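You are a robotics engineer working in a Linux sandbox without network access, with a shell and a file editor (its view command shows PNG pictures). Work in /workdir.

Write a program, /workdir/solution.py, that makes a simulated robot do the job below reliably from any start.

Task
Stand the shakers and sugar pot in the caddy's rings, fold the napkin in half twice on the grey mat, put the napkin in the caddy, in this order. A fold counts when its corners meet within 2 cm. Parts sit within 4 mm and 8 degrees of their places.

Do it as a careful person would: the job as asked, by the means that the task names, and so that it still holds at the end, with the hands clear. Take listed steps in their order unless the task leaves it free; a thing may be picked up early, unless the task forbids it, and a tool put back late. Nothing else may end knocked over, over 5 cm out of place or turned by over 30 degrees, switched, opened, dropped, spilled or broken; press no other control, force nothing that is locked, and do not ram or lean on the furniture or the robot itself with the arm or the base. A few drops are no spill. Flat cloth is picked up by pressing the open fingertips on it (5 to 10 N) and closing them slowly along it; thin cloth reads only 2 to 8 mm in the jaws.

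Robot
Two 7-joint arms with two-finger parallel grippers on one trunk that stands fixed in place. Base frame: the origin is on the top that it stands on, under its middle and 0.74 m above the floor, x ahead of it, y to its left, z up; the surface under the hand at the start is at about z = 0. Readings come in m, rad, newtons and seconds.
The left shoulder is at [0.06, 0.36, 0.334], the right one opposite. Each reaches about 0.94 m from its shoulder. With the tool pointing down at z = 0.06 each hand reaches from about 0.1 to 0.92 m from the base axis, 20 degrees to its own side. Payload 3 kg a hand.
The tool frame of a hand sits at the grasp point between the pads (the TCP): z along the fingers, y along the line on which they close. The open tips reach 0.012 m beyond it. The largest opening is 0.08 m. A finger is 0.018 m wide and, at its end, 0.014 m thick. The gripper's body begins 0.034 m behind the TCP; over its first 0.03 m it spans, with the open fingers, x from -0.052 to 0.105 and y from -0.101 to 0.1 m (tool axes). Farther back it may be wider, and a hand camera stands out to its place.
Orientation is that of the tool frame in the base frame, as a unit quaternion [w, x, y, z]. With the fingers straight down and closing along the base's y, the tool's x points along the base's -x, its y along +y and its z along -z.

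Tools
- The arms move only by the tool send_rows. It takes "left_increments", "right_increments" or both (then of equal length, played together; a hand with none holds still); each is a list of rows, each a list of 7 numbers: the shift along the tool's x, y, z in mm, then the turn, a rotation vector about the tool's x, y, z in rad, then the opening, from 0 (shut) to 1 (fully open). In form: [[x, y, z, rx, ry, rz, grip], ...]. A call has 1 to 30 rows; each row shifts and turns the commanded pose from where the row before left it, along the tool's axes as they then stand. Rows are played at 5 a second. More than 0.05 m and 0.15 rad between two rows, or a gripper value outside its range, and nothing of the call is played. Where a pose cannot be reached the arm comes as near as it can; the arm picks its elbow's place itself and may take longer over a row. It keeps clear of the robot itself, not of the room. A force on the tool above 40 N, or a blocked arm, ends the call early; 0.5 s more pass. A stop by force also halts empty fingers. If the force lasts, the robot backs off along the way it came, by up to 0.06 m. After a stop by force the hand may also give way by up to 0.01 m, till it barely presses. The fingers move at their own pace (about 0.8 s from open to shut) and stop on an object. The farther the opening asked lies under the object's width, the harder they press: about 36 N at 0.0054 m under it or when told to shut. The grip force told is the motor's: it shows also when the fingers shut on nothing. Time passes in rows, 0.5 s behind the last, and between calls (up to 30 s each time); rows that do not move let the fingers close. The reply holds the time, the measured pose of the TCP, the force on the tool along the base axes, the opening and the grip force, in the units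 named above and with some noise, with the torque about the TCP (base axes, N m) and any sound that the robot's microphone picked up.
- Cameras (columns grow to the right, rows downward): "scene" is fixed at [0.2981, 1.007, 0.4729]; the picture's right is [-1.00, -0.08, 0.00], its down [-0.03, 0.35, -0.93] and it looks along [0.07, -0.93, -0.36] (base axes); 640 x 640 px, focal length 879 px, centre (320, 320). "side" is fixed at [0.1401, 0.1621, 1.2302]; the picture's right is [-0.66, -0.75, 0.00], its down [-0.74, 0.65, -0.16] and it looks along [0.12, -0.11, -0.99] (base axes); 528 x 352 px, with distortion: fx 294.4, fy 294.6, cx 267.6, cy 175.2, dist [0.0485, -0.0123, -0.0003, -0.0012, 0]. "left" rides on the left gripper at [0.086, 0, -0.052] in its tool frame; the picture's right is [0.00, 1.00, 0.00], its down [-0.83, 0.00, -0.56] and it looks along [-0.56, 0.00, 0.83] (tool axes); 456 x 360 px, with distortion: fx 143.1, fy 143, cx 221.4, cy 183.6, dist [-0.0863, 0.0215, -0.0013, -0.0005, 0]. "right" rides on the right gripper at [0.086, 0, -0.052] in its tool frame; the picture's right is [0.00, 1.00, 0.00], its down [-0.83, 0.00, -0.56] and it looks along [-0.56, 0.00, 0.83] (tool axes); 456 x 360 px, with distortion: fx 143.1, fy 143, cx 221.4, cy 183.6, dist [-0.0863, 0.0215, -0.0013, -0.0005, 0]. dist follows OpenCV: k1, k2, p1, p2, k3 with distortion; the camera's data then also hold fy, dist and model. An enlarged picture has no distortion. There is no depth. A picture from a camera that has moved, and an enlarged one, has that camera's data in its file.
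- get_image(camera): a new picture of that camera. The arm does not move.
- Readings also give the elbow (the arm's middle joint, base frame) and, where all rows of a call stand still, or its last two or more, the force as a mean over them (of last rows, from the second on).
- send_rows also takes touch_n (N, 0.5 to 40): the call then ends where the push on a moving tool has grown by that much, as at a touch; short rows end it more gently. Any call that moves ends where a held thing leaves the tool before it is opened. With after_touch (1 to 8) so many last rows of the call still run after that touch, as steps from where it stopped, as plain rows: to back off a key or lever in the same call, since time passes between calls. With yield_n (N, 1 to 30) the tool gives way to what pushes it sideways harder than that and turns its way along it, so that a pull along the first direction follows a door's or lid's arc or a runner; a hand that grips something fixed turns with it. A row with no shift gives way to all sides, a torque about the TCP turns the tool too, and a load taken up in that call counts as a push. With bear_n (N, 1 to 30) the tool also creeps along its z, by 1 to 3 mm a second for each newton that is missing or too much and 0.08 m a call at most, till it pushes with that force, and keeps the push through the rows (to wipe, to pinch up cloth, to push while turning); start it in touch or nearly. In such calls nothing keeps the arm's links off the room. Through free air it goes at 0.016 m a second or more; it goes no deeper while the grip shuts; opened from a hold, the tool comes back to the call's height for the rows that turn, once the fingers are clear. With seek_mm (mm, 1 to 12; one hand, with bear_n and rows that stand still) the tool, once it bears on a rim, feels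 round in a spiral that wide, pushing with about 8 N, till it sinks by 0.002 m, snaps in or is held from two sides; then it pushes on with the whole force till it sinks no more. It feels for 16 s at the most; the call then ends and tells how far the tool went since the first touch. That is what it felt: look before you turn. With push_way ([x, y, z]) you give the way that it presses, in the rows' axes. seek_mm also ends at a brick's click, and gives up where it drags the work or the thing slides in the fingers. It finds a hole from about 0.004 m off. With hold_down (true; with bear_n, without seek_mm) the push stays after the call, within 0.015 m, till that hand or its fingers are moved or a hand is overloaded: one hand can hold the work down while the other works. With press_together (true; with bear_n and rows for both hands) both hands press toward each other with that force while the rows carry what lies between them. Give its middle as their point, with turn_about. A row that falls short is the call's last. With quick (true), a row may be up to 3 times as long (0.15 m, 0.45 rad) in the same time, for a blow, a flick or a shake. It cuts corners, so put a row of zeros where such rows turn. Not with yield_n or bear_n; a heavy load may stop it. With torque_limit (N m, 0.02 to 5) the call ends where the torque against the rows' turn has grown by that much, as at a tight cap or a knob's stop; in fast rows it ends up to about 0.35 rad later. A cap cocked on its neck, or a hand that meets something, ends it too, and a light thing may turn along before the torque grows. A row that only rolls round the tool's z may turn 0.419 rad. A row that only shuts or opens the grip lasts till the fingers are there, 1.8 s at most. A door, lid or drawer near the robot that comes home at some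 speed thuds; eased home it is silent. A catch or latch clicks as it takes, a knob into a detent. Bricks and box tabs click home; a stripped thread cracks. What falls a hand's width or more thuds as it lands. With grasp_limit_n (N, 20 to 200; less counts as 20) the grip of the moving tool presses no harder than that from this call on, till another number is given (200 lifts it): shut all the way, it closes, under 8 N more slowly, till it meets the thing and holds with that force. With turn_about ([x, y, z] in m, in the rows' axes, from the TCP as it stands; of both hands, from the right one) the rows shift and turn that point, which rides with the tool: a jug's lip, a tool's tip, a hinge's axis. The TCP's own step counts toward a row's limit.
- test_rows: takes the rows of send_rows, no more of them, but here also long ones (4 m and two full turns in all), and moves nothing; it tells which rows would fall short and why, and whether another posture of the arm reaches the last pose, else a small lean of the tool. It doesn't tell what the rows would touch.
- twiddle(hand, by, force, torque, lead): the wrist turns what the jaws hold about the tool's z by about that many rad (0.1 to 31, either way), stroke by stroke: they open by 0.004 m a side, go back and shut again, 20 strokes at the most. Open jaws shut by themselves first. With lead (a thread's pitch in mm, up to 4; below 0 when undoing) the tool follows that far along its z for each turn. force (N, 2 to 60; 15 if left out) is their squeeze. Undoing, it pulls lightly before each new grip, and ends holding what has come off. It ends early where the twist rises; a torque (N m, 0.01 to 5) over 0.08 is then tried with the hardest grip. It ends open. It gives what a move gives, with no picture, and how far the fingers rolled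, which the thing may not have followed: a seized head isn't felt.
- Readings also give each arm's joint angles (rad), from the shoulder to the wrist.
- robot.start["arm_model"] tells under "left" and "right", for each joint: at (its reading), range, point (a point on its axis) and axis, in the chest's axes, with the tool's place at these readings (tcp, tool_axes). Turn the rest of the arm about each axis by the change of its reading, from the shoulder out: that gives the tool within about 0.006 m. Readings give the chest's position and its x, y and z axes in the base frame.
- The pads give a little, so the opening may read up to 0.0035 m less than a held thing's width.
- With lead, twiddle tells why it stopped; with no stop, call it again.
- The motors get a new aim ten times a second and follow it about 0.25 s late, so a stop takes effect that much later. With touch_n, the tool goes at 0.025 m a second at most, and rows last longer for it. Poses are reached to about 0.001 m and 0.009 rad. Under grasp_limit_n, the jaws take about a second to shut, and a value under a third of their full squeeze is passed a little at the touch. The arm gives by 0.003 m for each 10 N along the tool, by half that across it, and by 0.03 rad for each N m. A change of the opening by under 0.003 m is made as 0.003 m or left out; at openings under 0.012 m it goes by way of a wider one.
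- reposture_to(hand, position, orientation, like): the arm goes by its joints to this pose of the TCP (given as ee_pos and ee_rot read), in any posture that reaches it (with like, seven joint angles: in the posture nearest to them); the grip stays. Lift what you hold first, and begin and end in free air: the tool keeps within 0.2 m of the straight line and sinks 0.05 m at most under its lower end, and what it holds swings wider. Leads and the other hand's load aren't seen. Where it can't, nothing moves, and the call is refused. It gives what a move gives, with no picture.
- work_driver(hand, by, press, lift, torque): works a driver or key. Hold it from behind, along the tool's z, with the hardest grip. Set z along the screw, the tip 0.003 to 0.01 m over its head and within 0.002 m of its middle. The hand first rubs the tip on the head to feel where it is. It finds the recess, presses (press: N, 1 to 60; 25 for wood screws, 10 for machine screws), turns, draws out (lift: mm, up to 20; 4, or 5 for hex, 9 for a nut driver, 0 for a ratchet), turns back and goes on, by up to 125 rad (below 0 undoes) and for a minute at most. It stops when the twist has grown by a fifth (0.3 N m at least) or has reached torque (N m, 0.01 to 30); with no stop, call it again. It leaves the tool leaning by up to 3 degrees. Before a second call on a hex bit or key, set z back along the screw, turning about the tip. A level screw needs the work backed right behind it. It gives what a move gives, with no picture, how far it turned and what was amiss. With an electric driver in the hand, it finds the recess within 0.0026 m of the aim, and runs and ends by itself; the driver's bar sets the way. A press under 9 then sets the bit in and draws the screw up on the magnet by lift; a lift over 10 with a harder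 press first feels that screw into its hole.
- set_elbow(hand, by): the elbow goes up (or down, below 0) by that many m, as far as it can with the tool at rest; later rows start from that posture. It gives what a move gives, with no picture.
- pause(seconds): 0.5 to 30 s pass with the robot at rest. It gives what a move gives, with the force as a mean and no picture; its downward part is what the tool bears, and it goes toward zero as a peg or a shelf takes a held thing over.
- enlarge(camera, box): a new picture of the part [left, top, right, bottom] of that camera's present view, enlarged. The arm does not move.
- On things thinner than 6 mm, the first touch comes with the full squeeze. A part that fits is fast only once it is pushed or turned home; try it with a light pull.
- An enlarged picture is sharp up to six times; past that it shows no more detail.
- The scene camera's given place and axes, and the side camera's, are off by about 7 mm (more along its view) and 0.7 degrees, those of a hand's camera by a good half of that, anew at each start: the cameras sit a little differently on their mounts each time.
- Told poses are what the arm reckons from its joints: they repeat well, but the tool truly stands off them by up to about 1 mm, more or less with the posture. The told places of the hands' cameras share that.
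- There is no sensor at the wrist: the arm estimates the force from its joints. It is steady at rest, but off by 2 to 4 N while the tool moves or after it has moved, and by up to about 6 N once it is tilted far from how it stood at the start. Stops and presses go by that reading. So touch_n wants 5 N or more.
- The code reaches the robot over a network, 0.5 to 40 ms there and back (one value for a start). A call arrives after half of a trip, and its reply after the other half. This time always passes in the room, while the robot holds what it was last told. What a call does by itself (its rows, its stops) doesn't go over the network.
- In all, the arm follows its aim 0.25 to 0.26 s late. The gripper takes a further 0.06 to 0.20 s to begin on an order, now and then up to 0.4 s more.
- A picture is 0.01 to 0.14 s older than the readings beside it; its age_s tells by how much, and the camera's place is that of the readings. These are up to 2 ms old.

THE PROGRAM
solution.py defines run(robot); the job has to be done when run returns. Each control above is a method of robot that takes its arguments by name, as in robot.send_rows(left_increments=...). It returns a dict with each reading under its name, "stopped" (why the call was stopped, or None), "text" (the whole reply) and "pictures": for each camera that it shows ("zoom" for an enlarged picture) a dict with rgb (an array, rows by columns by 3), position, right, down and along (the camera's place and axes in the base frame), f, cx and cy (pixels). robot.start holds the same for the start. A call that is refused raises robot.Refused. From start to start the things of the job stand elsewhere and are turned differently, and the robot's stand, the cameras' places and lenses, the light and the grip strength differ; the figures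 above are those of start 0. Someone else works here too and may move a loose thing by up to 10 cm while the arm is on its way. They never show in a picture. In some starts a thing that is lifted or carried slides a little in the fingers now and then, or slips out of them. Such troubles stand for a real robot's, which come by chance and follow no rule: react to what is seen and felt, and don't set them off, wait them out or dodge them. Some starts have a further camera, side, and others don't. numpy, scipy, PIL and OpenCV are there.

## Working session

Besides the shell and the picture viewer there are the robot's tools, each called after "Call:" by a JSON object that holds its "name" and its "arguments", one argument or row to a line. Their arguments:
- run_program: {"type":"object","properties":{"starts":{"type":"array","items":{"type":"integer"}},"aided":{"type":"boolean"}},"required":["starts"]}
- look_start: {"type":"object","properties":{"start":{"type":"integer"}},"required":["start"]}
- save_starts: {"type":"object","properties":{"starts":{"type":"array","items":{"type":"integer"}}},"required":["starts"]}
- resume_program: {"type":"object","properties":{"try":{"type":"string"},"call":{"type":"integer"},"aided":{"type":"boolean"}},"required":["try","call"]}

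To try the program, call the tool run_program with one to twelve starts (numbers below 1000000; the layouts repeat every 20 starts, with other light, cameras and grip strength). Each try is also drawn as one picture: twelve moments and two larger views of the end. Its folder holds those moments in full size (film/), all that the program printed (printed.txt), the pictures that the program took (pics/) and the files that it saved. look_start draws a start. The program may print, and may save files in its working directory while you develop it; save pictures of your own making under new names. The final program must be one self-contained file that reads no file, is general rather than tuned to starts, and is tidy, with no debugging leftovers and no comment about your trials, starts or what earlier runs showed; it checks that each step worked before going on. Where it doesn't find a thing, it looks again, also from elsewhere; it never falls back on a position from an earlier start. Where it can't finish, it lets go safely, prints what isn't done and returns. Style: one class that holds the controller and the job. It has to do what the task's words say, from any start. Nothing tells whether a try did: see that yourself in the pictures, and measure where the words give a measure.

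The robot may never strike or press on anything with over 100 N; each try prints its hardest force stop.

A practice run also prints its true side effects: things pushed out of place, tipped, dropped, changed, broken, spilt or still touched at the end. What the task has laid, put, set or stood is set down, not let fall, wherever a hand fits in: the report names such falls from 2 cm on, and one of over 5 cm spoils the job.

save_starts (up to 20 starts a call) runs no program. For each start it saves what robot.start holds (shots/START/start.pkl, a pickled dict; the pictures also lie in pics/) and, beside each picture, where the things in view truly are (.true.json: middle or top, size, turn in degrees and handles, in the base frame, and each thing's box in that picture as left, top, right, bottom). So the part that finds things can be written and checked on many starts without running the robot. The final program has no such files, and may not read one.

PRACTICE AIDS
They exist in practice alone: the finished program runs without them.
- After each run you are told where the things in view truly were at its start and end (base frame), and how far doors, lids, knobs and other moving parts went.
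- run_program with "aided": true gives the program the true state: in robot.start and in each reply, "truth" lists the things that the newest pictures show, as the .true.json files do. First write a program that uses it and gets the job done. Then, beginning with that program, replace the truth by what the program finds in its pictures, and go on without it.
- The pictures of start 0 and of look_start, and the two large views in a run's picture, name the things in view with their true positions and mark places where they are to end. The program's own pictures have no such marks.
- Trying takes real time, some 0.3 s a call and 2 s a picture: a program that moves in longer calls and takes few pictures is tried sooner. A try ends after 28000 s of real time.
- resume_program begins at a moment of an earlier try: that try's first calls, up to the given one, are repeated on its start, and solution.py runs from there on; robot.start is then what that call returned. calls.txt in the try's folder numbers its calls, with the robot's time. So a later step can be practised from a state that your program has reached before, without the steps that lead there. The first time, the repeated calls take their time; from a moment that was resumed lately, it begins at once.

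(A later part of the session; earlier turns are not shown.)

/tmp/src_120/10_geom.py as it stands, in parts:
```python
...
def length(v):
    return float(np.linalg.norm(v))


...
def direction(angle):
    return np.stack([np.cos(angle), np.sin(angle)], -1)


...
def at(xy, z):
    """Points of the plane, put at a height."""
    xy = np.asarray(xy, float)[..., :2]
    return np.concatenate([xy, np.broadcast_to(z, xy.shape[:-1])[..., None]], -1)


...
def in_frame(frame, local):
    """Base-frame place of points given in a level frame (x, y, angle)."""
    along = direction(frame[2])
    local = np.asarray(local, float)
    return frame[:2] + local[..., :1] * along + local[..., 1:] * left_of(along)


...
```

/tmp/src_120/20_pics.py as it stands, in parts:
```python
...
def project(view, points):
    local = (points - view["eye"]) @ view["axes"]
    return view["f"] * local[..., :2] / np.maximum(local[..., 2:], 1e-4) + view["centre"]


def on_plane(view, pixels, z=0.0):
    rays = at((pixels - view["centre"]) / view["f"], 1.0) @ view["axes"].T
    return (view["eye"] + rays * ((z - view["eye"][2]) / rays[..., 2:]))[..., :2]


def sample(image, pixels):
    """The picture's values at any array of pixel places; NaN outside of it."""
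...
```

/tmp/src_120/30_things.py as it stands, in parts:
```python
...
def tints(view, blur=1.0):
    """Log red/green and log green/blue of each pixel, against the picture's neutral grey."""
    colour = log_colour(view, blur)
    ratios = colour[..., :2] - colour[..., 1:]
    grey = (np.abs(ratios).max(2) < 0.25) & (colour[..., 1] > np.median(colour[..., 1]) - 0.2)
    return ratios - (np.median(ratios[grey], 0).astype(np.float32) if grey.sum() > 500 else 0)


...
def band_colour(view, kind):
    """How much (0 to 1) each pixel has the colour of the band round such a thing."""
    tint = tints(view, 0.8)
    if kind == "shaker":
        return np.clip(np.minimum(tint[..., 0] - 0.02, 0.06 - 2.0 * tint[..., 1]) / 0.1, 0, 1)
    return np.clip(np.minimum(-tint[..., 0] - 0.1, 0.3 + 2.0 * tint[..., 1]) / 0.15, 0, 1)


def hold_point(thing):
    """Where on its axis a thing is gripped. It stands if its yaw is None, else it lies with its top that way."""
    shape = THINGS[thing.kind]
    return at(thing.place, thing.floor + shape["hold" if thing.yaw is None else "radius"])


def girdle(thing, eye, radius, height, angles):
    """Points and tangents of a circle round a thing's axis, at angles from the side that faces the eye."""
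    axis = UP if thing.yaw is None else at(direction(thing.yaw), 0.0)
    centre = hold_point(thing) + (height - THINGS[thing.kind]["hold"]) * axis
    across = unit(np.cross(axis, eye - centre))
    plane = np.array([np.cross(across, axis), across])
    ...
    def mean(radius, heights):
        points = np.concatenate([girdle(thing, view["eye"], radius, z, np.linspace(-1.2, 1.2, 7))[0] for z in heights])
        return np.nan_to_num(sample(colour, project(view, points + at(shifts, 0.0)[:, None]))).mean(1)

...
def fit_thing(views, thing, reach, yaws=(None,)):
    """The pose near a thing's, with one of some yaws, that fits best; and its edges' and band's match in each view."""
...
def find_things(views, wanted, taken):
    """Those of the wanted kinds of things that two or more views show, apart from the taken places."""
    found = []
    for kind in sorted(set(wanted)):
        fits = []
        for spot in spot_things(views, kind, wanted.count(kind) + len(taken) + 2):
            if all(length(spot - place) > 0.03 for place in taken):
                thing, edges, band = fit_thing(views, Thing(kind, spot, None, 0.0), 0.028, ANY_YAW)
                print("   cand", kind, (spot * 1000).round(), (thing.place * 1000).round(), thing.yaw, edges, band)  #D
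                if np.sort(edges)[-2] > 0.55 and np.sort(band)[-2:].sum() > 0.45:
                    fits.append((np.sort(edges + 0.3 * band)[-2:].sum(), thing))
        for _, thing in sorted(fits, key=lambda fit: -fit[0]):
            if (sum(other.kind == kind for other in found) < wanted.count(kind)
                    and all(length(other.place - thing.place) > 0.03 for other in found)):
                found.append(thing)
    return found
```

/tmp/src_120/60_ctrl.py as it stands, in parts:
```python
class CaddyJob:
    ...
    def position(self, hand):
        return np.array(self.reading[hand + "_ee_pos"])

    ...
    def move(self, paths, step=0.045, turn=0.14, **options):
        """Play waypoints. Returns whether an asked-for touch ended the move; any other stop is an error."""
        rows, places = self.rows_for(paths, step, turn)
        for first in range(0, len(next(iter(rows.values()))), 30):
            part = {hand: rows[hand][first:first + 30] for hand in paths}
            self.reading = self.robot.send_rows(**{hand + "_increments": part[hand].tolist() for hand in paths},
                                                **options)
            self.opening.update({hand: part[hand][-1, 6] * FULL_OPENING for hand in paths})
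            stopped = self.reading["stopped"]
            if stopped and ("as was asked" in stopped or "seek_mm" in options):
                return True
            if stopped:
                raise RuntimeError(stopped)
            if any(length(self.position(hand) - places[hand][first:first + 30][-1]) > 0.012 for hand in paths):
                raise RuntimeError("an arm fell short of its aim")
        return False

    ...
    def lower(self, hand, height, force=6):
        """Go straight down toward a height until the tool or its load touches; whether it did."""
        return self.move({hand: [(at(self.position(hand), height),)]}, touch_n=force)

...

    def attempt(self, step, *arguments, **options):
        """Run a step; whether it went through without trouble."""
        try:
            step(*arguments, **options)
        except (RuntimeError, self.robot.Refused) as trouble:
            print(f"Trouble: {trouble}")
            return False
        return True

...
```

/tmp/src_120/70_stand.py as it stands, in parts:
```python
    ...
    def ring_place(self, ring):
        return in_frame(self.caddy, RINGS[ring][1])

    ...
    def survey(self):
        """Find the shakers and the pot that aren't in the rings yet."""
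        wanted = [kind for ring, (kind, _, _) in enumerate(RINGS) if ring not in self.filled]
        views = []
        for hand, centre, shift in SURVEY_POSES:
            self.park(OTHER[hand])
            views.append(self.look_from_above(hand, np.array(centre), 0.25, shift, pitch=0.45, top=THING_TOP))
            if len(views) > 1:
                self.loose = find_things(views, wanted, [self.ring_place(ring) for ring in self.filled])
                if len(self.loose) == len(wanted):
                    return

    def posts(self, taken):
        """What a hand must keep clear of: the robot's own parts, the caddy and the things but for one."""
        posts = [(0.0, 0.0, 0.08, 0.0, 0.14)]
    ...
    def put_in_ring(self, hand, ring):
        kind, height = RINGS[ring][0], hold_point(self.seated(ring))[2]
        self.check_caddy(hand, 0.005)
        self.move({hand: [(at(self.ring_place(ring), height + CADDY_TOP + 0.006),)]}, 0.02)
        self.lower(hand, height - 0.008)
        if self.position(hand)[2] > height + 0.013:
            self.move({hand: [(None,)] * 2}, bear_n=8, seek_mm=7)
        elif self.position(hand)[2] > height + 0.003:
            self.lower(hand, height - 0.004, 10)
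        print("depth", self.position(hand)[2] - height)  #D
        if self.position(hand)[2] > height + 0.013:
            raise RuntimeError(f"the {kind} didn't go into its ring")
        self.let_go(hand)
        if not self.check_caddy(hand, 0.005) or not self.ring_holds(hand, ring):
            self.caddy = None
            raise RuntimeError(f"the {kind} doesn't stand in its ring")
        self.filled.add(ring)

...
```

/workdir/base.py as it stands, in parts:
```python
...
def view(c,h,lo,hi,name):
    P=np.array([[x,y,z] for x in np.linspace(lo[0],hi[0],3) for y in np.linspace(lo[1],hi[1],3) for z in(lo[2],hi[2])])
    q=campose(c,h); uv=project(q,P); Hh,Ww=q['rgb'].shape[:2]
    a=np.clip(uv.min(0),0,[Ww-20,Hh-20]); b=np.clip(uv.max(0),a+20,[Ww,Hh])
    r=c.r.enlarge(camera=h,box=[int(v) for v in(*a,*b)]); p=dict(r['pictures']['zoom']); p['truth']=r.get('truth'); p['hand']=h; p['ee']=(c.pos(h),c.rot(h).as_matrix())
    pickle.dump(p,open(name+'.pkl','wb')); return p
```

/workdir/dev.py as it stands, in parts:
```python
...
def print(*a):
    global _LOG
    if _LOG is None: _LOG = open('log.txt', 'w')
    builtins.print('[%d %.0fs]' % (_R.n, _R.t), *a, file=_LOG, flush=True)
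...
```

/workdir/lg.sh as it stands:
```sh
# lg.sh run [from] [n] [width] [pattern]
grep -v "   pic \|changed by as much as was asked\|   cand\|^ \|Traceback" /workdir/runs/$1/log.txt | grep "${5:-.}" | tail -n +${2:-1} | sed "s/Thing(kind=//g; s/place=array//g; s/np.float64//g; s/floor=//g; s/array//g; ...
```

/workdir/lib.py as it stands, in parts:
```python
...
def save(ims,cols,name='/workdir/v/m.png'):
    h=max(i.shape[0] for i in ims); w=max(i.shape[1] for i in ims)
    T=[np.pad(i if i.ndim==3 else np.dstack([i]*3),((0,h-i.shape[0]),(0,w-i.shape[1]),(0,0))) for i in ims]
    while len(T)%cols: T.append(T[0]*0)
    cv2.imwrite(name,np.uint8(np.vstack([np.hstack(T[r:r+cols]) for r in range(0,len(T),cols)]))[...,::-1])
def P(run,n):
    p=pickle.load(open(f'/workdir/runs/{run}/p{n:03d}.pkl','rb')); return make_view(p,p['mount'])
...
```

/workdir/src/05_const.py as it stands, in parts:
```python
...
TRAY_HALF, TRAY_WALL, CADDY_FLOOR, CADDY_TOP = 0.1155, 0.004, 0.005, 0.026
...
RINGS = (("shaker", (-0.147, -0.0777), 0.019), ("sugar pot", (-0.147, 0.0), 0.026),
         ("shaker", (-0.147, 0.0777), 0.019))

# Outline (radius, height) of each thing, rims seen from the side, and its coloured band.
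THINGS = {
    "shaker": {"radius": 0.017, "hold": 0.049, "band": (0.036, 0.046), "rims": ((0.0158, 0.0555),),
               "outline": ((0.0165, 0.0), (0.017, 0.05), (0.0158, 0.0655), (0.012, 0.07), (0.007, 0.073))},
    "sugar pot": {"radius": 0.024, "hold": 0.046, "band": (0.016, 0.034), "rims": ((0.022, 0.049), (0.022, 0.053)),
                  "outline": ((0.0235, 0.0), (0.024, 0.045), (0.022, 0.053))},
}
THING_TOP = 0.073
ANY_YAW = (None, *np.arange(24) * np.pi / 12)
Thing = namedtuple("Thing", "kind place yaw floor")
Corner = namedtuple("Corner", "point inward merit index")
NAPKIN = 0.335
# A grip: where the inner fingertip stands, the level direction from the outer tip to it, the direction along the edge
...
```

View /workdir/v/m.png

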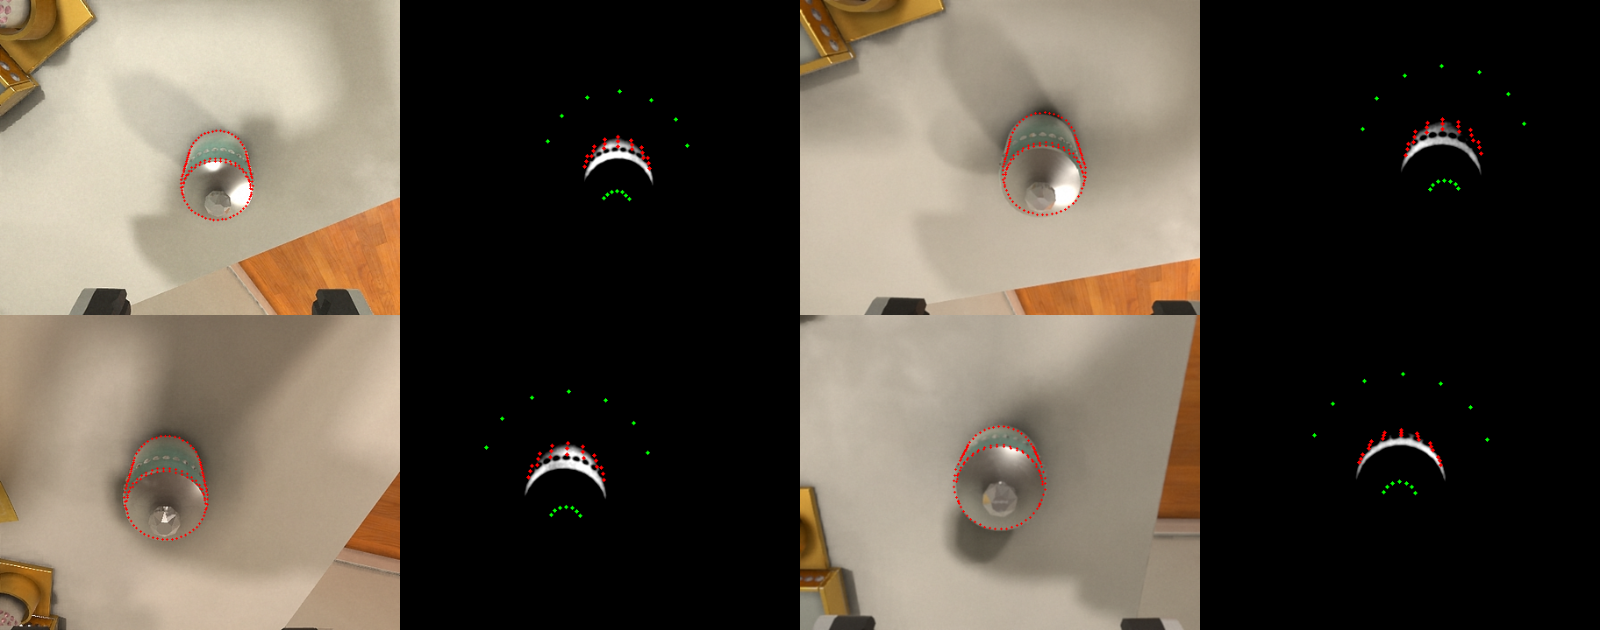

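```bash
cd /workdir; cat > q2.py <<'E'
from lib import *
import re,os
from multiprocessing import Pool
def cases():
    for d in sorted(glob.glob('runs/*_start*')):
        if not os.path.exists(d+'/log.txt'): continue
        for l in open(d+'/log.txt'):
            m=re.match(r"\[(\d+).*\] inspect Thing\(kind='([\w ]+)'",l)
            if m and os.path.exists(d+'/p%03d.pkl'%int(m.group(1))): yield d[5:],int(m.group(1)),m.group(2)
def one(c):
    run,n,kind=c; v=P(run,n); T=[t for t in v['picture']['truth'] or [] if t['name']==kind]
    if not T: return None
    c0=on_plane(v,np.array(v['rgb'].shape[1::-1])/2,0.035)
    T=min(T,key=lambda t:length(t['centre'][:2]-c0)); up=T['centre'][2]>.03
    out=[]
    for band in BANDS:
        THINGS['sugar pot']['band']=band
        th,e,b=fit_thing([v],Thing(kind,np.array(T['centre'][:2])+[.0017,-.0023],None,0.0),0.045,ANY_YAW)
        out.append((1000*length(th.place-T['centre'][:2]),e[0],b[0],th.yaw is None))
    return c,up,out
BANDS=[(0.016,0.034),(0.026,0.044),(0.036,0.046)]
C=[c for c in cases() if c[2]=='sugar pot']; print(len(C),os.cpu_count())
with Pool(4) as p: R=[r for r in p.map(one,C[-70:]) if r]
for k,b in enumerate(BANDS):
    A=np.array([r[2][k] for r in R if r[1]]); print(b,'err',np.percentile(A[:,0],[50,90,100]),'edge',np.percentile(A[:,1],[0,10,50]),'band',np.percentile(A[:,2],[0,10,50]),A[:,3].mean())
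for r in R:
    if not r[1]: print(r[0],np.round(r[2],2).tolist())
E
time python3 q2.py
```

```text
59 2
(0.016, 0.034) err [1.53 6.25 8.9 ] edge [0.52 0.57 0.76] band [0.07 0.11 0.18] 1.0
(0.026, 0.044) err [1.32 2.67 4.55] edge [0.7  0.74 0.76] band [0.2  0.27 0.37] 1.0
(0.036, 0.046) err [1.51 2.95 4.55] edge [0.65 0.73 0.76] band [0.24 0.33 0.45] 1.0
('023_start8', 84, 'sugar pot') [[30.78, 0.62, 0.73, 0.0], [30.78, 0.62, 0.78, 0.0], [31.32, 0.61, 0.8, 0.0]]
('023_start8', 87, 'sugar pot') [[10.1, 0.7, 0.61, 0.0], [31.15, 0.61, 0.81, 0.0], [8.78, 0.7, 0.49, 0.0]]
('023_start8', 101, 'sugar pot') [[9.48, 0.81, 0.83, 0.0], [9.48, 0.81, 0.65, 0.0], [32.8, 0.75, 0.61, 0.0]]
real	0m44.660s
user	1m15.578s
sys	0m12.210s
```

```bash
cd /workdir; cat > q1.py <<'E'
from lib import *
ims=[]
for run,n in (('023_start8',84),('023_start8',87),('023_start8',101)):
    v=P(run,n); T=[t for t in v['picture']['truth'] if t['name']=='sugar pot'][0]; print(T)
    im=np.uint8(v['rgb']).copy(); b=np.uint8(255*band_colour(v,'sugar pot')); b=np.dstack([b]*3)
    ims+=[cv2.resize(i,(300,int(300*i.shape[0]/i.shape[1]))) for i in (im,b)]
save(ims,6)
E
python3 q1.py; grep -l "plan Thing(kind='sugar pot', place=array([^)]*), yaw=[^N]" runs/*/log.txt; sh lg.sh 121_start136 1 70 200 "plan\|inspect\|Trouble\|>>\|test\|cand" | head -30;  sh lg.sh 121_start138 1 70 200 | tail -12
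```

```text
{'name': 'sugar pot', 'centre': [0.444, 0.341, 0.023], 'size': [0.048, 0.047, 0.073], 'yaw': 57.0, 'tilt': 92, 'foot_top_z': [-0.01, 0.055]}
{'name': 'sugar pot', 'centre': [0.444, 0.341, 0.023], 'size': [0.048, 0.047, 0.073], 'yaw': 57.0, 'tilt': 92, 'foot_top_z': [-0.01, 0.055]}
{'name': 'sugar pot', 'centre': [0.431, -0.195, 0.023], 'size': [0.048, 0.047, 0.073], 'yaw': -171.0, 'tilt': 92, 'foot_top_z': [-0.01, 0.055]}
runs/023_start8/log.txt
[36 95s] plan 'shaker',([0.3366,0.2822]),yaw=None,0.0) right 1.05 0.097 3 'shaker',([0.4277,0.0463]),yaw=None,0.005)
[38 116s] inspect 'shaker',([0.3364,0.2808]),yaw=None,0.0) [0.8327] [0.7956]
[51 136s] plan 'sugar pot',([0.3814,0.3578]),yaw=None,0.0) left 0.0 0.094 3 'sugar pot',([0.4282,0.1242]),yaw=None,0.005)
[53 138s] inspect 'sugar pot',([0.3812,0.3572]),yaw=None,0.0) [0.7432] [0.0882]
[81 190s] Trouble: no way to take the shakers or the pot was found
[97 235s] plan 'shaker',([0.2834,0.2306]),yaw=None,0.0) right 1.83 0.097 3 'shaker',([0.4281,0.2027]),yaw=None,0.005)
[99 240s] inspect 'shaker',([0.2832,0.2296]),yaw=None,0.0) [0.8158] [0.1899]
[70 117s] Trouble: the sugar pot isn't where it was
[76 128s] plan 'sugar pot',([0.2822,0.3062]),yaw=None,0.0) right 0.26 0.094 3 'sugar pot',([0.4261,0.1231]),yaw=None,0.005)
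[78 132s] inspect 'sugar pot',([0.2884,0.3056]),yaw=None,0.0) [0.5302] [0.6706]
[78 132s] Trouble: the sugar pot isn't where it was
[84 144s] plan 'sugar pot',([0.2818,0.3062]),yaw=None,0.0) right 0.26 0.094 3 'sugar pot',([0.4261,0.1231]),yaw=None,0.005)
[86 147s] inspect 'sugar pot',([0.2824,0.3044]),yaw=None,0.0) [0.7624] [0.1918]
[91 156s] caddy [ 0.5736 0.1223 -0.002 ] 0.5742510110074078
[94 178s] >> put_in_ring the right tool went since the first touch: [-0.0006,-0.0042,-0.0005]
[94 178s] Trouble: an arm fell short of its aim
RuntimeError: an arm fell short of its aim
During handling of the above exception,another exception occurred:
TypeError: CaddyJob.attempt() got multiple values for argument 'step'
```

View /workdir/v/m.png

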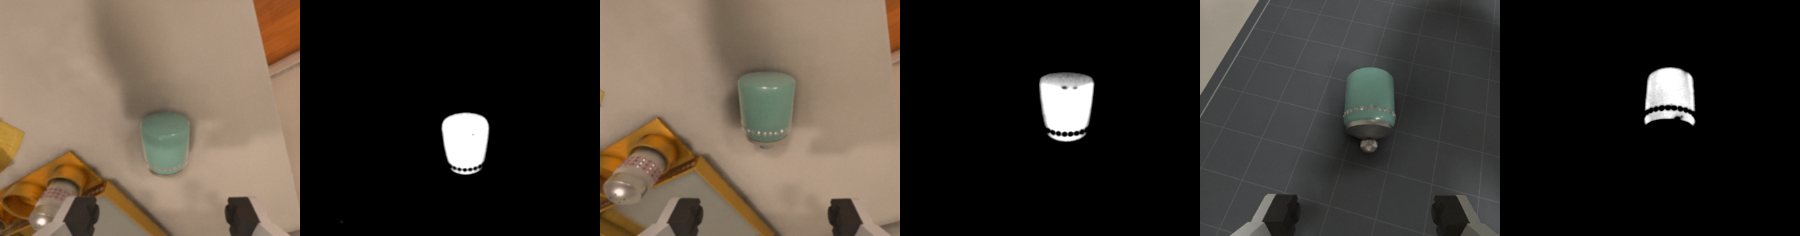

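```bash
cd /workdir; cat > q1.py <<'E'
from lib import *
Z=np.arange(.004,.056,.002); print((Z*1000).astype(int))
for run,n in (('023_start8',84),('023_start8',87),('023_start8',101),('121_start134',54),('121_start139',85),('121_start136',53)):
    v=P(run,n); T=[t for t in v['picture']['truth'] if t['name']=='sugar pot'][0]; col=band_colour(v,'sugar pot'); c=np.array(T['centre'][:2])
    if T['centre'][2]>.03: ths=[Thing('sugar pot',c,None,0.0)]
    else: ths=[Thing('sugar pot',c+.0095*direction(a),a,0.0) for a in np.arange(72)*np.pi/36]
    th,e,b=max((fit_thing([v],t,.001,(t.yaw,)) for t in ths),key=lambda r:r[1][0]); print(th.yaw,e)
    print(np.int32([99*np.nan_to_num(sample(col,project(v,girdle(th,v['eye'],.024,z,np.linspace(-1,1,21))[0]))).mean() for z in Z]))
E
python3 q1.py; sh lg.sh 121_start136 1 70 200 | sed -n '12,40p'; grep "^ *9[0-4] " runs/121_start138/calls.txt | cut -c1-250
```

```text
[ 4  6  8 10 12 14 16 18 20 22 24 26 28 30 32 34 36 38 40 41 44 46 48 50 52 54]
5.799586531581288 [0.69]
[98 98 98 97 97 97 96 95 94 93 91 90 88 86 84 80 60 17 23 54 44  2  0  0  0  0]
5.799586531581288 [0.71]
[97 97 97 97 97 97 96 96 96 95 94 94 92 91 90 88 85 80 24  5 44 67 43  0  0  0]
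1.8180627893946129 [0.81]
[90 93 94 95 95 95 95 95 94 93 94 93 92 93 93 93 85 17  0 45 89 87 80 35  0  0]
None [0.76]
[ 0  0  0  0  0  0  0  2  7 13 21 29 39 47 49 41 25 14 17 45 73 84 87 90 85 56]
None [0.77]
[ 0  0  0  0  0  0  0  2  5  7 11 15 20 24 25 19 10  4  7 23 49 62 68 70 67 46]
None [0.74]
[ 0  0  0  0  0  0  0  0  0  0  2  3  4  5  7 10 16 27 42 56 67 75 79 82 82 79]
[64 153s] seated [ 0.0008 -0.0002] [0.8378]
[81 190s] Trouble: no way to take the shakers or the pot was found
[97 235s] plan 'shaker',([0.2834,0.2306]),yaw=None,0.0) right 1.83 0.097 3 'shaker',([0.4281,0.2027]),yaw=None,0.005)
[99 240s] inspect 'shaker',([0.2832,0.2296]),yaw=None,0.0) [0.8158] [0.1899]
[104 248s] caddy [0.575 0.1236 0.0014] 0.6433893375608946
[106 251s] depth 0.00030000000000000165
[109 254s] caddy [ 0.575 0.1232 -0.0012] 0.6563585597736058
[110 254s] seated [ 0.0002 -0.0002] [0.7979]
[112 257s] K seen0 [[219,187,1],[190,31,1],[351,22,1],[353,205,1]] open 0.3
[112 257s] KEEP
[112 257s] open 0.29 False [([191,32],(0.58)),([382,28],(0.62)),([375,142],(0.24)),([352,202],(0.73)),([198,201],(0.18)),([168,180],(0.45))]
[118 272s] K seen0 [[260,-96,3],[268,-419,1],[528,-433,1],[532,-121,1]] open 0.81
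[118 272s] KEEP
[118 272s] open 0.8 False [([269,-420],(0.84)),([566,-425],(0.78)),([532,-122],(0.65)),([258,-97],(0.74))]
[125 288s] K seen0 [[242,-73,1],[269,-413,1],[526,-397,1],[569,-85,1]] open 0.87
[125 288s] KEEP
[125 288s] open 0.87 False [([269,-413],(0.79)),([565,-389],(0.82)),([569,-89],(0.78)),([242,-75],(0.75))]
[128 298s] press [((0.0132),9.0,0.482),((0.0133),6.2,0.504)]
[129 300s] w pinch [0.0024,0.0021]
[129 300s] tcp [[0.2618,-0.1108,0.024],[0.5515,-0.1262,0.0239]]
[131 304s] w span [0.3048 0.0013] [[2.4,0.5,0.5],[-2.1,-0.1,-1.1]]
[134 310s] K laid [[269,-349,4],[289,-42,1],[620,-46,1],[610,-350,4]] open 0.92
[140 325s] K seen0 [[276,-376,11],[288,-45,1],[620,-45,1],[611,-371,13]] open 0.96
[140 325s] KEEP
[140 325s] open 0.96 True [([275,-379],(0.82)),([613,-377],(0.83)),([621,-48],(0.65)),([289,-47],(0.9))]
[141 325s] KEEP
[143 330s] aim left 0.0020000000000000226 -0.0004999999999999796
[144 330s] aim right -0.0004999999999999796 0.0005000000000000213
[144 330s] K aimed [[276,-376,11],[288,-45,1],[620,-45,1],[611,-371,13]] open 0.96
90 156.4 s send_rows
91 156.5 s enlarge
92 157.3 s send_rows
93 158.8 s send_rows
94 178.0 s send_rows
```

```bash
cd /workdir; cat > q3.py <<'E'
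from lib import *
import re,os
# at the hover above the ring: thing - tcp (true), fitted thing - true, fitted caddy ring - true ring
for d in sorted(glob.glob('runs/121*')+glob.glob('runs/111*')):
    L=open(d+'/log.txt').read().split('\n'); s=d[5:]
    for i,l in enumerate(L):
        if 'pic' in l and 'check_caddy' in l and 'depth' in ' '.join(L[i:i+5]) or ('check_caddy' in l and s=='121_start138' and l.startswith('[91')):
            n=int(re.match(r'\[(\d+)',l).group(1)); v=P(s,n); p=v['picture']; tcp=p['poses'][p['hand']][0]
            T=[t for t in p['truth'] if t['name'] in THINGS]; T=min(T,key=lambda t:length(t['centre'][:2]-tcp[:2]))
            C=[t for t in p['truth'] if t['name']=='caddy' and t['centre'][2]<.01]
            if T['name']!='sugar pot': continue
            th=Thing(T['name'],tcp[:2],None,tcp[2]-THINGS[T['name']]['hold']); f,e,b=fit_thing([v],th,.006)
            est=np.array([float(x) for x in re.search(r'caddy \[(.*)\]',L[i+1]).group(1).split()])
            print(s,p['hand'],'true-tcp',((T['centre'][:2]-tcp[:2])*1000).round(1),'fit-tcp',((f.place-tcp[:2])*1000).round(1),e,'ring est',(in_frame(est,RINGS[1][1])*1000).round(1),L[i+1][-19:-14],[ (c['centre'][:2],c['yaw']) for c in C])
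E
python3 q3.py; grep "cand shaker" runs/121_start136/log.txt | cut -c1-150 | tail -12
```

```text
[72 170s]    cand shaker [276. 234.] [283. 230.] None [0.7409 0.73   0.7611] [0.1839 0.0196 0.2531]
[75 176s]    cand shaker [276. 234.] [283. 230.] None [0.739  0.7302 0.7598 0.7018] [0.1791 0.0218 0.248  0.0788]
[78 182s]    cand shaker [276. 234.] [283. 230.] None [0.739  0.7302 0.7598 0.7018 0.6998] [0.1791 0.0218 0.248  0.0788 0.1573]
[81 190s]    cand shaker [276. 234.] [283. 230.] None [0.739  0.7302 0.7598 0.7018 0.6998 0.    ] [0.1791 0.0218 0.248  0.0788 0.1573 0.    ]
[81 190s]    cand shaker [ 136. -106.] [ 166. -103.] 4.75238898038469 [0.4713 0.4523 0.3832 0.3872 0.4828 0.3343] [-0.0001  0.      0.      0.      0.
[81 190s]    cand shaker [464. -18.] [451.   7.] 5.115987755982989 [0.7464 0.7173 0.6988 0.6497 0.7277 0.7128] [ 0.0003  0.      0.      0.      0.   
[86 207s]    cand shaker [268. 230.] [283. 231.] None [0.7517 0.7426] [0.1147 0.0507]
[89 215s]    cand shaker [276. 234.] [283. 230.] None [0.7442 0.7451 0.7498] [0.1164 0.0485 0.2764]
[92 221s]    cand shaker [272. 238.] [283. 231.] None [0.7492 0.745  0.7446 0.7112] [0.1161 0.0494 0.2745 0.0904]
[92 221s]    cand shaker [312. 234.] [283. 231.] None [0.7492 0.745  0.7446 0.7112] [0.1161 0.0494 0.2745 0.0904]
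[95 229s]    cand shaker [284. 242.] [283. 231.] None [0.7492 0.745  0.7446 0.7112 0.6809] [0.1161 0.0494 0.2745 0.0904 0.216 ]
[95 229s]    cand shaker [524. 386.] [532. 373.] 4.974188368183839 [0.1984 0.7025 0.124  0.0865 0.3331] [ 0.     -0.0096  0.      0.      0.0037]Traceback (most recent call last):
  File "/workdir/q3.py", line 10, in <module>
    C=[t for t in p['truth'] if t['name']=='caddy' and t['centre'][2]<.01]
                                                       ~^^^^^^^^^^
KeyError: 'centre'
```

```bash
cd /workdir; sed -i "s/C=\[t for t in p\['truth'\].*/C=[t for t in p['truth'] if t['name']=='caddy' and 'top' in t]/; s/(c\['centre'\]\[:2\],c\['yaw'\])/(c['top'][:2],c['yaw'])/" q3.py; python3 q3.py; cat > q1.py <<'E'
from lib import *
ims=[]
for run,n,c in (('121_start136',99,(.283,.231)),('121_start136',38,(.336,.282)),('121_start136',86,(.283,.231)),('121_start136',89,(.283,.231))):
    v=P(run,n); p=np.int32(project(v,at(c,.04))); r=int(v['f']*.045/length(at(c,.04)-v['eye'])); t=tints(v,.8)
    cut=lambda i:cv2.resize(i[p[1]-r:p[1]+r,p[0]-r:p[0]+r],(200,200))
    im=np.uint8(v['rgb']).copy(); b=np.uint8(255*band_colour(v,'shaker')); b=np.dstack([b]*3)
    q=project(v,np.concatenate([girdle(Thing('shaker',np.array(c),None,0.),v['eye'],.017,z,np.linspace(-1.2,1.2,15))[0] for z in (.036,.041,.046)])); print(sample(t,q).mean(0))
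    ims+=[cut(i) for i in (im,b)]
save(ims,8)
E
python3 q1.py; grep -n -A12 "def tints" src/*.py
```

```text
111_start101 right true-tcp [ 0.4 -0.3] fit-tcp [1.8 1.4] [0.87] ring est [428.8 124.4] ] 0.5 [([0.575, 0.125], 90.0)]
111_start112 right true-tcp [-1.4 -0.8] fit-tcp [0.8 1.2] [0.87] ring est [428.7 126. ]  0.59 [([0.575, 0.125], 90.0)]
111_start113 left true-tcp [0.  3.6] fit-tcp [-0.8  3.6] [0.7] ring est [377.9  73.2]  0.57 [([0.525, 0.075], 90.0)]
111_start114 right true-tcp [-0.5 -0.6] fit-tcp [1.2 2.2] [0.86] ring est [427.8 126. ]  0.59 [([0.575, 0.125], 90.0)]
111_start115 right true-tcp [0.1 0.8] fit-tcp [1.2 1.8] [0.87] ring est [427.5 124.2]  0.57 [([0.575, 0.125], 90.0)]
111_start116 right true-tcp [0.4 1.8] fit-tcp [ 0.6 -0.4] [0.88] ring est [426.8 122.5] ] 0.5 [([0.575, 0.125], 90.0)]
111_start117 right true-tcp [-0.9  0.7] fit-tcp [-1.6  2.6] [0.8] ring est [426.4 124.6]  0.55 [([0.575, 0.125], 90.0)]
111_start118 right true-tcp [ 0.  -0.3] fit-tcp [0.8 0.2] [0.89] ring est [427.3 124.9]  0.55 [([0.575, 0.125], 90.0)]
111_start119 right true-tcp [ 0.3 -0.6] fit-tcp [ 0.2 -1.2] [0.89] ring est [427.2 123.9]  0.61 [([0.575, 0.125], 90.0)]
111_start123 right true-tcp [0.5 0.8] fit-tcp [0.4 2.4] [0.85] ring est [426.7 124.5]  0.58 [([0.575, 0.125], 90.0)]
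121_start121 right true-tcp [-0.7  0. ] fit-tcp [0.8 0.8] [0.88] ring est [428.2 125.1] ] 0.5 [([0.575, 0.125], 90.0)]
121_start128 left true-tcp [-0.9  0.6] fit-tcp [ 1.2 -1.2] [0.76] ring est [428.9 126.2]  0.55 [([0.575, 0.125], 90.0)]
121_start133 right true-tcp [-0.5 -1.1] fit-tcp [0.2 1.2] [0.86] ring est [378.2  75.4]  0.56 [([0.525, 0.075], 90.0)]
121_start134 right true-tcp [0.  1.2] fit-tcp [-1.2  0.8] [0.9] ring est [426.3 124.6]  0.60 [([0.575, 0.125], 90.0)]
121_start135 right true-tcp [-0.7 -1.3] fit-tcp [ 1.2 -0.4] [0.85] ring est [428.7 124. ]  0.55 [([0.575, 0.125], 90.0)]
121_start136 left true-tcp [ 0.7 -0.5] fit-tcp [ 1.8 -2.2] [0.78] ring est [428.6 125.3]  0.66 [([0.575, 0.125], 90.0)]
121_start137 right true-tcp [-1.6 -0.2] fit-tcp [-1.2  1.4] [0.86] ring est [427.4 125. ]  0.58 [([0.575, 0.125], 90.0)]
121_start138 right true-tcp [-0.1 -1. ] fit-tcp [-0.8 -1.2] [0.88] ring est [426.6 122.6]  0.57 [([0.575, 0.125], 90.0)]
121_start139 right true-tcp [-0.8 -1.8] fit-tcp [0.8 0.8] [0.81] ring est [429.  125.5] ] 0.5 [([0.575, 0.125], 90.0)]
121_start140 right true-tcp [ 0.1 -1.7] fit-tcp [3.2 1.4] [0.86] ring est [427.9 124.5]  0.60 [([0.575, 0.125], 90.0)]
121_start142 right true-tcp [-0.5 -0.7] fit-tcp [1.2 0.8] [0.66] ring est [428.9 125.1]  0.60 [([0.575, 0.125], 90.0)]
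121_start143 left true-tcp [-0.1 -0.5] fit-tcp [2.2 0.2] [0.83] ring est [427.9 127.3]  0.56 [([0.575, 0.125], 90.0)]
[0.14 0.08]
[ 0.12 -0.02]
[0.08 0.09]
[0.09 0.02]
src/30_things.py:5:def tints(view, blur=1.0):
src/30_things.py-6-    """Log red/green and log green/blue of each pixel, against the picture's neutral grey."""
src/30_things.py-7-    colour = log_colour(view, blur)
src/30_things.py-8-    ratios = colour[..., :2] - colour[..., 1:]
src/30_things.py-9-    grey = (np.abs(ratios).max(2) < 0.25) & (colour[..., 1] > np.median(colour[..., 1]) - 0.2)
src/30_things.py-10-    return ratios - (np.median(ratios[grey], 0).astype(np.float32) if grey.sum() > 500 else 0)
src/30_things.py-11-
src/30_things.py-12-
src/30_things.py-13-def gradients(view, blur):
src/30_things.py-14-    colour = log_colour(view, blur)
src/30_things.py-15-    return [cv2.Sobel(colour, cv2.CV_32F, dx, 1 - dx, ksize=3) / 8 for dx in (1, 0)]
src/30_things.py-16-
src/30_things.py-17-
```

View /workdir/v/m.png

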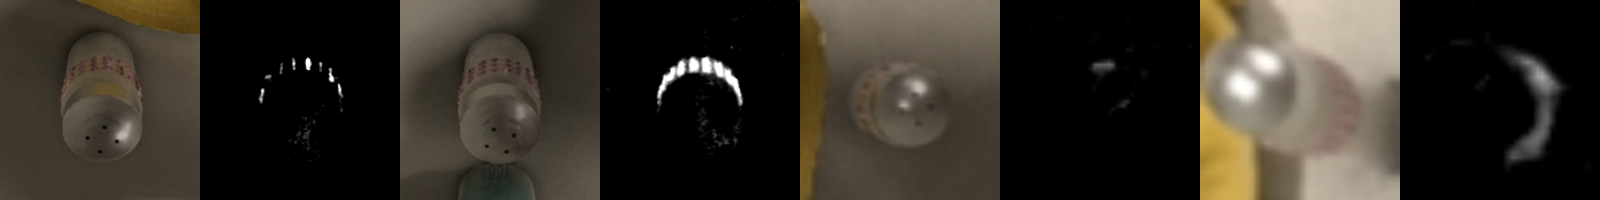

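```bash
cd /workdir; cat > ed.py <<'E'
def sub(f,a,b):
    f='/workdir/src/'+f; s=open(f).read(); assert s.count(a)==1,(f,a,s.count(a)); open(f,'w').write(s.replace(a,b))
E
python3 - <<'E'
from ed import sub
sub('05_const.py','''# Outline (radius, height) of each thing, rims seen from the side, and its coloured band.
THINGS = {
    "shaker": {"radius": 0.017, "hold": 0.049, "band": (0.036, 0.046), "rims": ((0.0158, 0.0555),),
               "outline": ((0.0165, 0.0), (0.017, 0.05), (0.0158, 0.0655), (0.012, 0.07), (0.007, 0.073))},
    "sugar pot": {"radius": 0.024, "hold": 0.046, "band": (0.016, 0.034), "rims": ((0.022, 0.049), (0.022, 0.053)),
                  "outline": ((0.0235, 0.0), (0.024, 0.045), (0.022, 0.053))},
}''','''# Outline and rims (radius, height) of each thing, and where its colour speaks for or against it (the same, weight).
THINGS = {
    "shaker": {"radius": 0.017, "hold": 0.049, "rims": ((0.0158, 0.0555),),
               "outline": ((0.0165, 0.0), (0.017, 0.05), (0.0158, 0.0655), (0.012, 0.07), (0.007, 0.073)),
               "bands": ((0.017, 0.036, 0.33), (0.017, 0.041, 0.33), (0.017, 0.046, 0.33), (0.047, 0.036, -1.0),
                         (0.008, 0.065, -1.0))},
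    "sugar pot": {"radius": 0.024, "hold": 0.046, "rims": ((0.022, 0.049), (0.022, 0.053)),
                  "outline": ((0.0235, 0.0), (0.024, 0.045), (0.022, 0.053)),
                  "bands": ((0.024, 0.012, 0.3), (0.024, 0.03, 0.4), (0.024, 0.039, -0.5), (0.024, 0.046, 0.7),
                            (0.054, 0.016, -1.0), (0.008, 0.065, -1.0))},
}''')
sub('30_things.py','''    shape = THINGS[thing.kind]

    def mean(radius, heights):
        points = np.concatenate([girdle(thing, view["eye"], radius, z, np.linspace(-1.2, 1.2, 7))[0] for z in heights])
        return np.nan_to_num(sample(colour, project(view, points + at(shifts, 0.0)[:, None]))).mean(1)

    beside = mean(shape["radius"] + 0.03, shape["band"][:1]) + mean(0.008, (THING_TOP - 0.008,))
    return mean(shape["radius"], np.linspace(*shape["band"], 3)) - beside
''','''    def mean(radius, height):
        points = girdle(thing, view["eye"], radius, height, np.linspace(-1.2, 1.2, 9))[0]
        return np.nan_to_num(sample(colour, project(view, points + at(shifts, 0.0)[:, None]))).mean(1)

    return sum(weight * mean(radius, height) for radius, height, weight in THINGS[thing.kind]["bands"])
''')
sub('30_things.py','np.minimum(tint[..., 0] - 0.02, 0.06 - 2.0 * tint[..., 1]) / 0.1','np.minimum(tint[..., 0] - np.maximum(tint[..., 1], 0.02), 0.2 - tint[..., 1]) / 0.1')
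sub('30_things.py','np.sort(band)[-2:].sum() > 0.45','np.sort(band)[-2:].sum() > 0.3')
sub('60_ctrl.py','''    def attempt(self, step, *arguments, **options):
        """Run a step; whether it went through without trouble."""
        try:
            step(*arguments, **options)''','''    def attempt(self, action, *arguments, **options):
        """Run a step; whether it went through without trouble."""
        try:
            action(*arguments, **options)''')
sub('60_ctrl.py','''if stopped and ("as was asked" in stopped or "seek_mm" in options):''','''if stopped and "as was asked" in stopped:''')
sub('70_stand.py','''        self.move({hand: [(at(self.ring_place(ring), height + CADDY_TOP + 0.006),)]}, 0.02)
        self.lower(hand, height - 0.008)
        if self.position(hand)[2] > height + 0.013:
            self.move({hand: [(None,)] * 2}, bear_n=8, seek_mm=7)
        elif self.position(hand)[2] > height + 0.003:
            self.lower(hand, height - 0.004, 10)
        print("depth", self.position(hand)[2] - height)  #D
        if self.position(hand)[2] > height + 0.013:
            raise RuntimeError(f"the {kind} didn't go into its ring")
''','''        for offset in FEELING_ROUND:
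            above = max(height + CADDY_TOP + 0.002, min(self.position(hand)[2] + 0.004, height + CADDY_TOP + 0.012))
            self.move({hand: [(at(self.position(hand), above),), (at(self.ring_place(ring) + offset, above),)]}, 0.02)
            self.lower(hand, height - 0.008)
            print("depth", self.position(hand)[2] - height)  #D
            if self.position(hand)[2] < height + 0.013:
                break
        else:
            raise RuntimeError(f"the {kind} didn't go into its ring")
        if self.position(hand)[2] > height + 0.003:
            self.lower(hand, height - 0.004, 10)
''')
sub('05_const.py','''THING_TOP = 0.073
''','''THING_TOP = 0.073
# Where, from a ring's middle, a thing is lowered until it goes in.
FEELING_ROUND = [radius * np.array([np.cos(angle), np.sin(angle)]) for radius, count in ((0, 1), (0.003, 6), (0.0057, 10))
                 for angle in np.arange(count) * 2 * np.pi / count]
''')
sub('70_stand.py','''                if len(self.loose) == len(wanted):
                    return
''','''                if len(self.loose) == len(wanted):
                    return
        if not self.loose:
            raise RuntimeError(f"the {wanted[0]} wasn't found")
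''')
E
cat > q2.py <<'E'
from lib import *
import re,os
from multiprocessing import Pool
print=__builtins__.print
def cases():
    for d in sorted(glob.glob('runs/*_start*')):
        if not os.path.exists(d+'/log.txt'): continue
        for l in open(d+'/log.txt'):
            m=re.match(r"\[(\d+).*\] inspect Thing\(kind='([\w ]+)'",l)
            if m and os.path.exists(d+'/p%03d.pkl'%int(m.group(1))): yield d[5:],int(m.group(1)),m.group(2)
def one(c):
    run,n,kind=c; v=P(run,n); T=[t for t in v['picture']['truth'] or [] if t['name']==kind]
    if not T: return None
    c0=on_plane(v,np.array(v['rgb'].shape[1::-1])/2,0.035)
    T=min(T,key=lambda t:length(t['centre'][:2]-c0)); up=T['centre'][2]>.03
    th,e,b=fit_thing([v],Thing(kind,np.array(T['centre'][:2])+[.0017,-.0023],None,0.0),0.045,ANY_YAW)
    return c,up,(1000*length(th.place-T['centre'][:2]),e[0],b[0],th.yaw is None)
C=list(cases())
with Pool(2) as p: R=[r for r in p.map(one,C) if r]
for k in THINGS:
    A=np.array([r[2] for r in R if r[1] and r[0][2]==k]); print(k,len(A),'err',np.percentile(A[:,0],[50,90,100]),'edge',np.percentile(A[:,1],[0,10,50]),'band',np.percentile(A[:,2],[0,10,50]),A[:,3].mean())
for r in R:
    if not r[1] or r[2][0]>3.5: print(r[0],r[1],np.round(r[2],2).tolist())
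E
time python3 q2.py
```

```text
shaker 73 err [ 1.52  2.6  62.09] edge [0.67 0.7  0.77] band [0.   0.68 0.89] 1.0
sugar pot 56 err [1.31 2.73 6.96] edge [0.64 0.74 0.76] band [0.17 0.46 0.57] 1.0
('023_start8', 84, 'sugar pot') False [31.15, 0.61, 0.66, 0.0]
('023_start8', 87, 'sugar pot') False [11.46, 0.71, 0.7, 0.0]
('023_start8', 101, 'sugar pot') False [9.5, 0.81, 1.16, 0.0]
('111_start113', 43, 'sugar pot') True [4.55, 0.77, 1.01, 1.0]
('111_start115', 42, 'shaker') True [4.66, 0.77, 0.93, 1.0]
('111_start115', 57, 'shaker') True [4.28, 0.77, 0.94, 1.0]
('111_start119', 30, 'shaker') True [4.04, 0.75, 0.97, 1.0]
('121_start133', 29, 'shaker') True [62.09, 0.85, 0.0, 1.0]
('121_start138', 70, 'sugar pot') True [6.96, 0.64, 0.17, 1.0]
real	0m34.130s
user	0m55.665s
sys	0m10.343s
```

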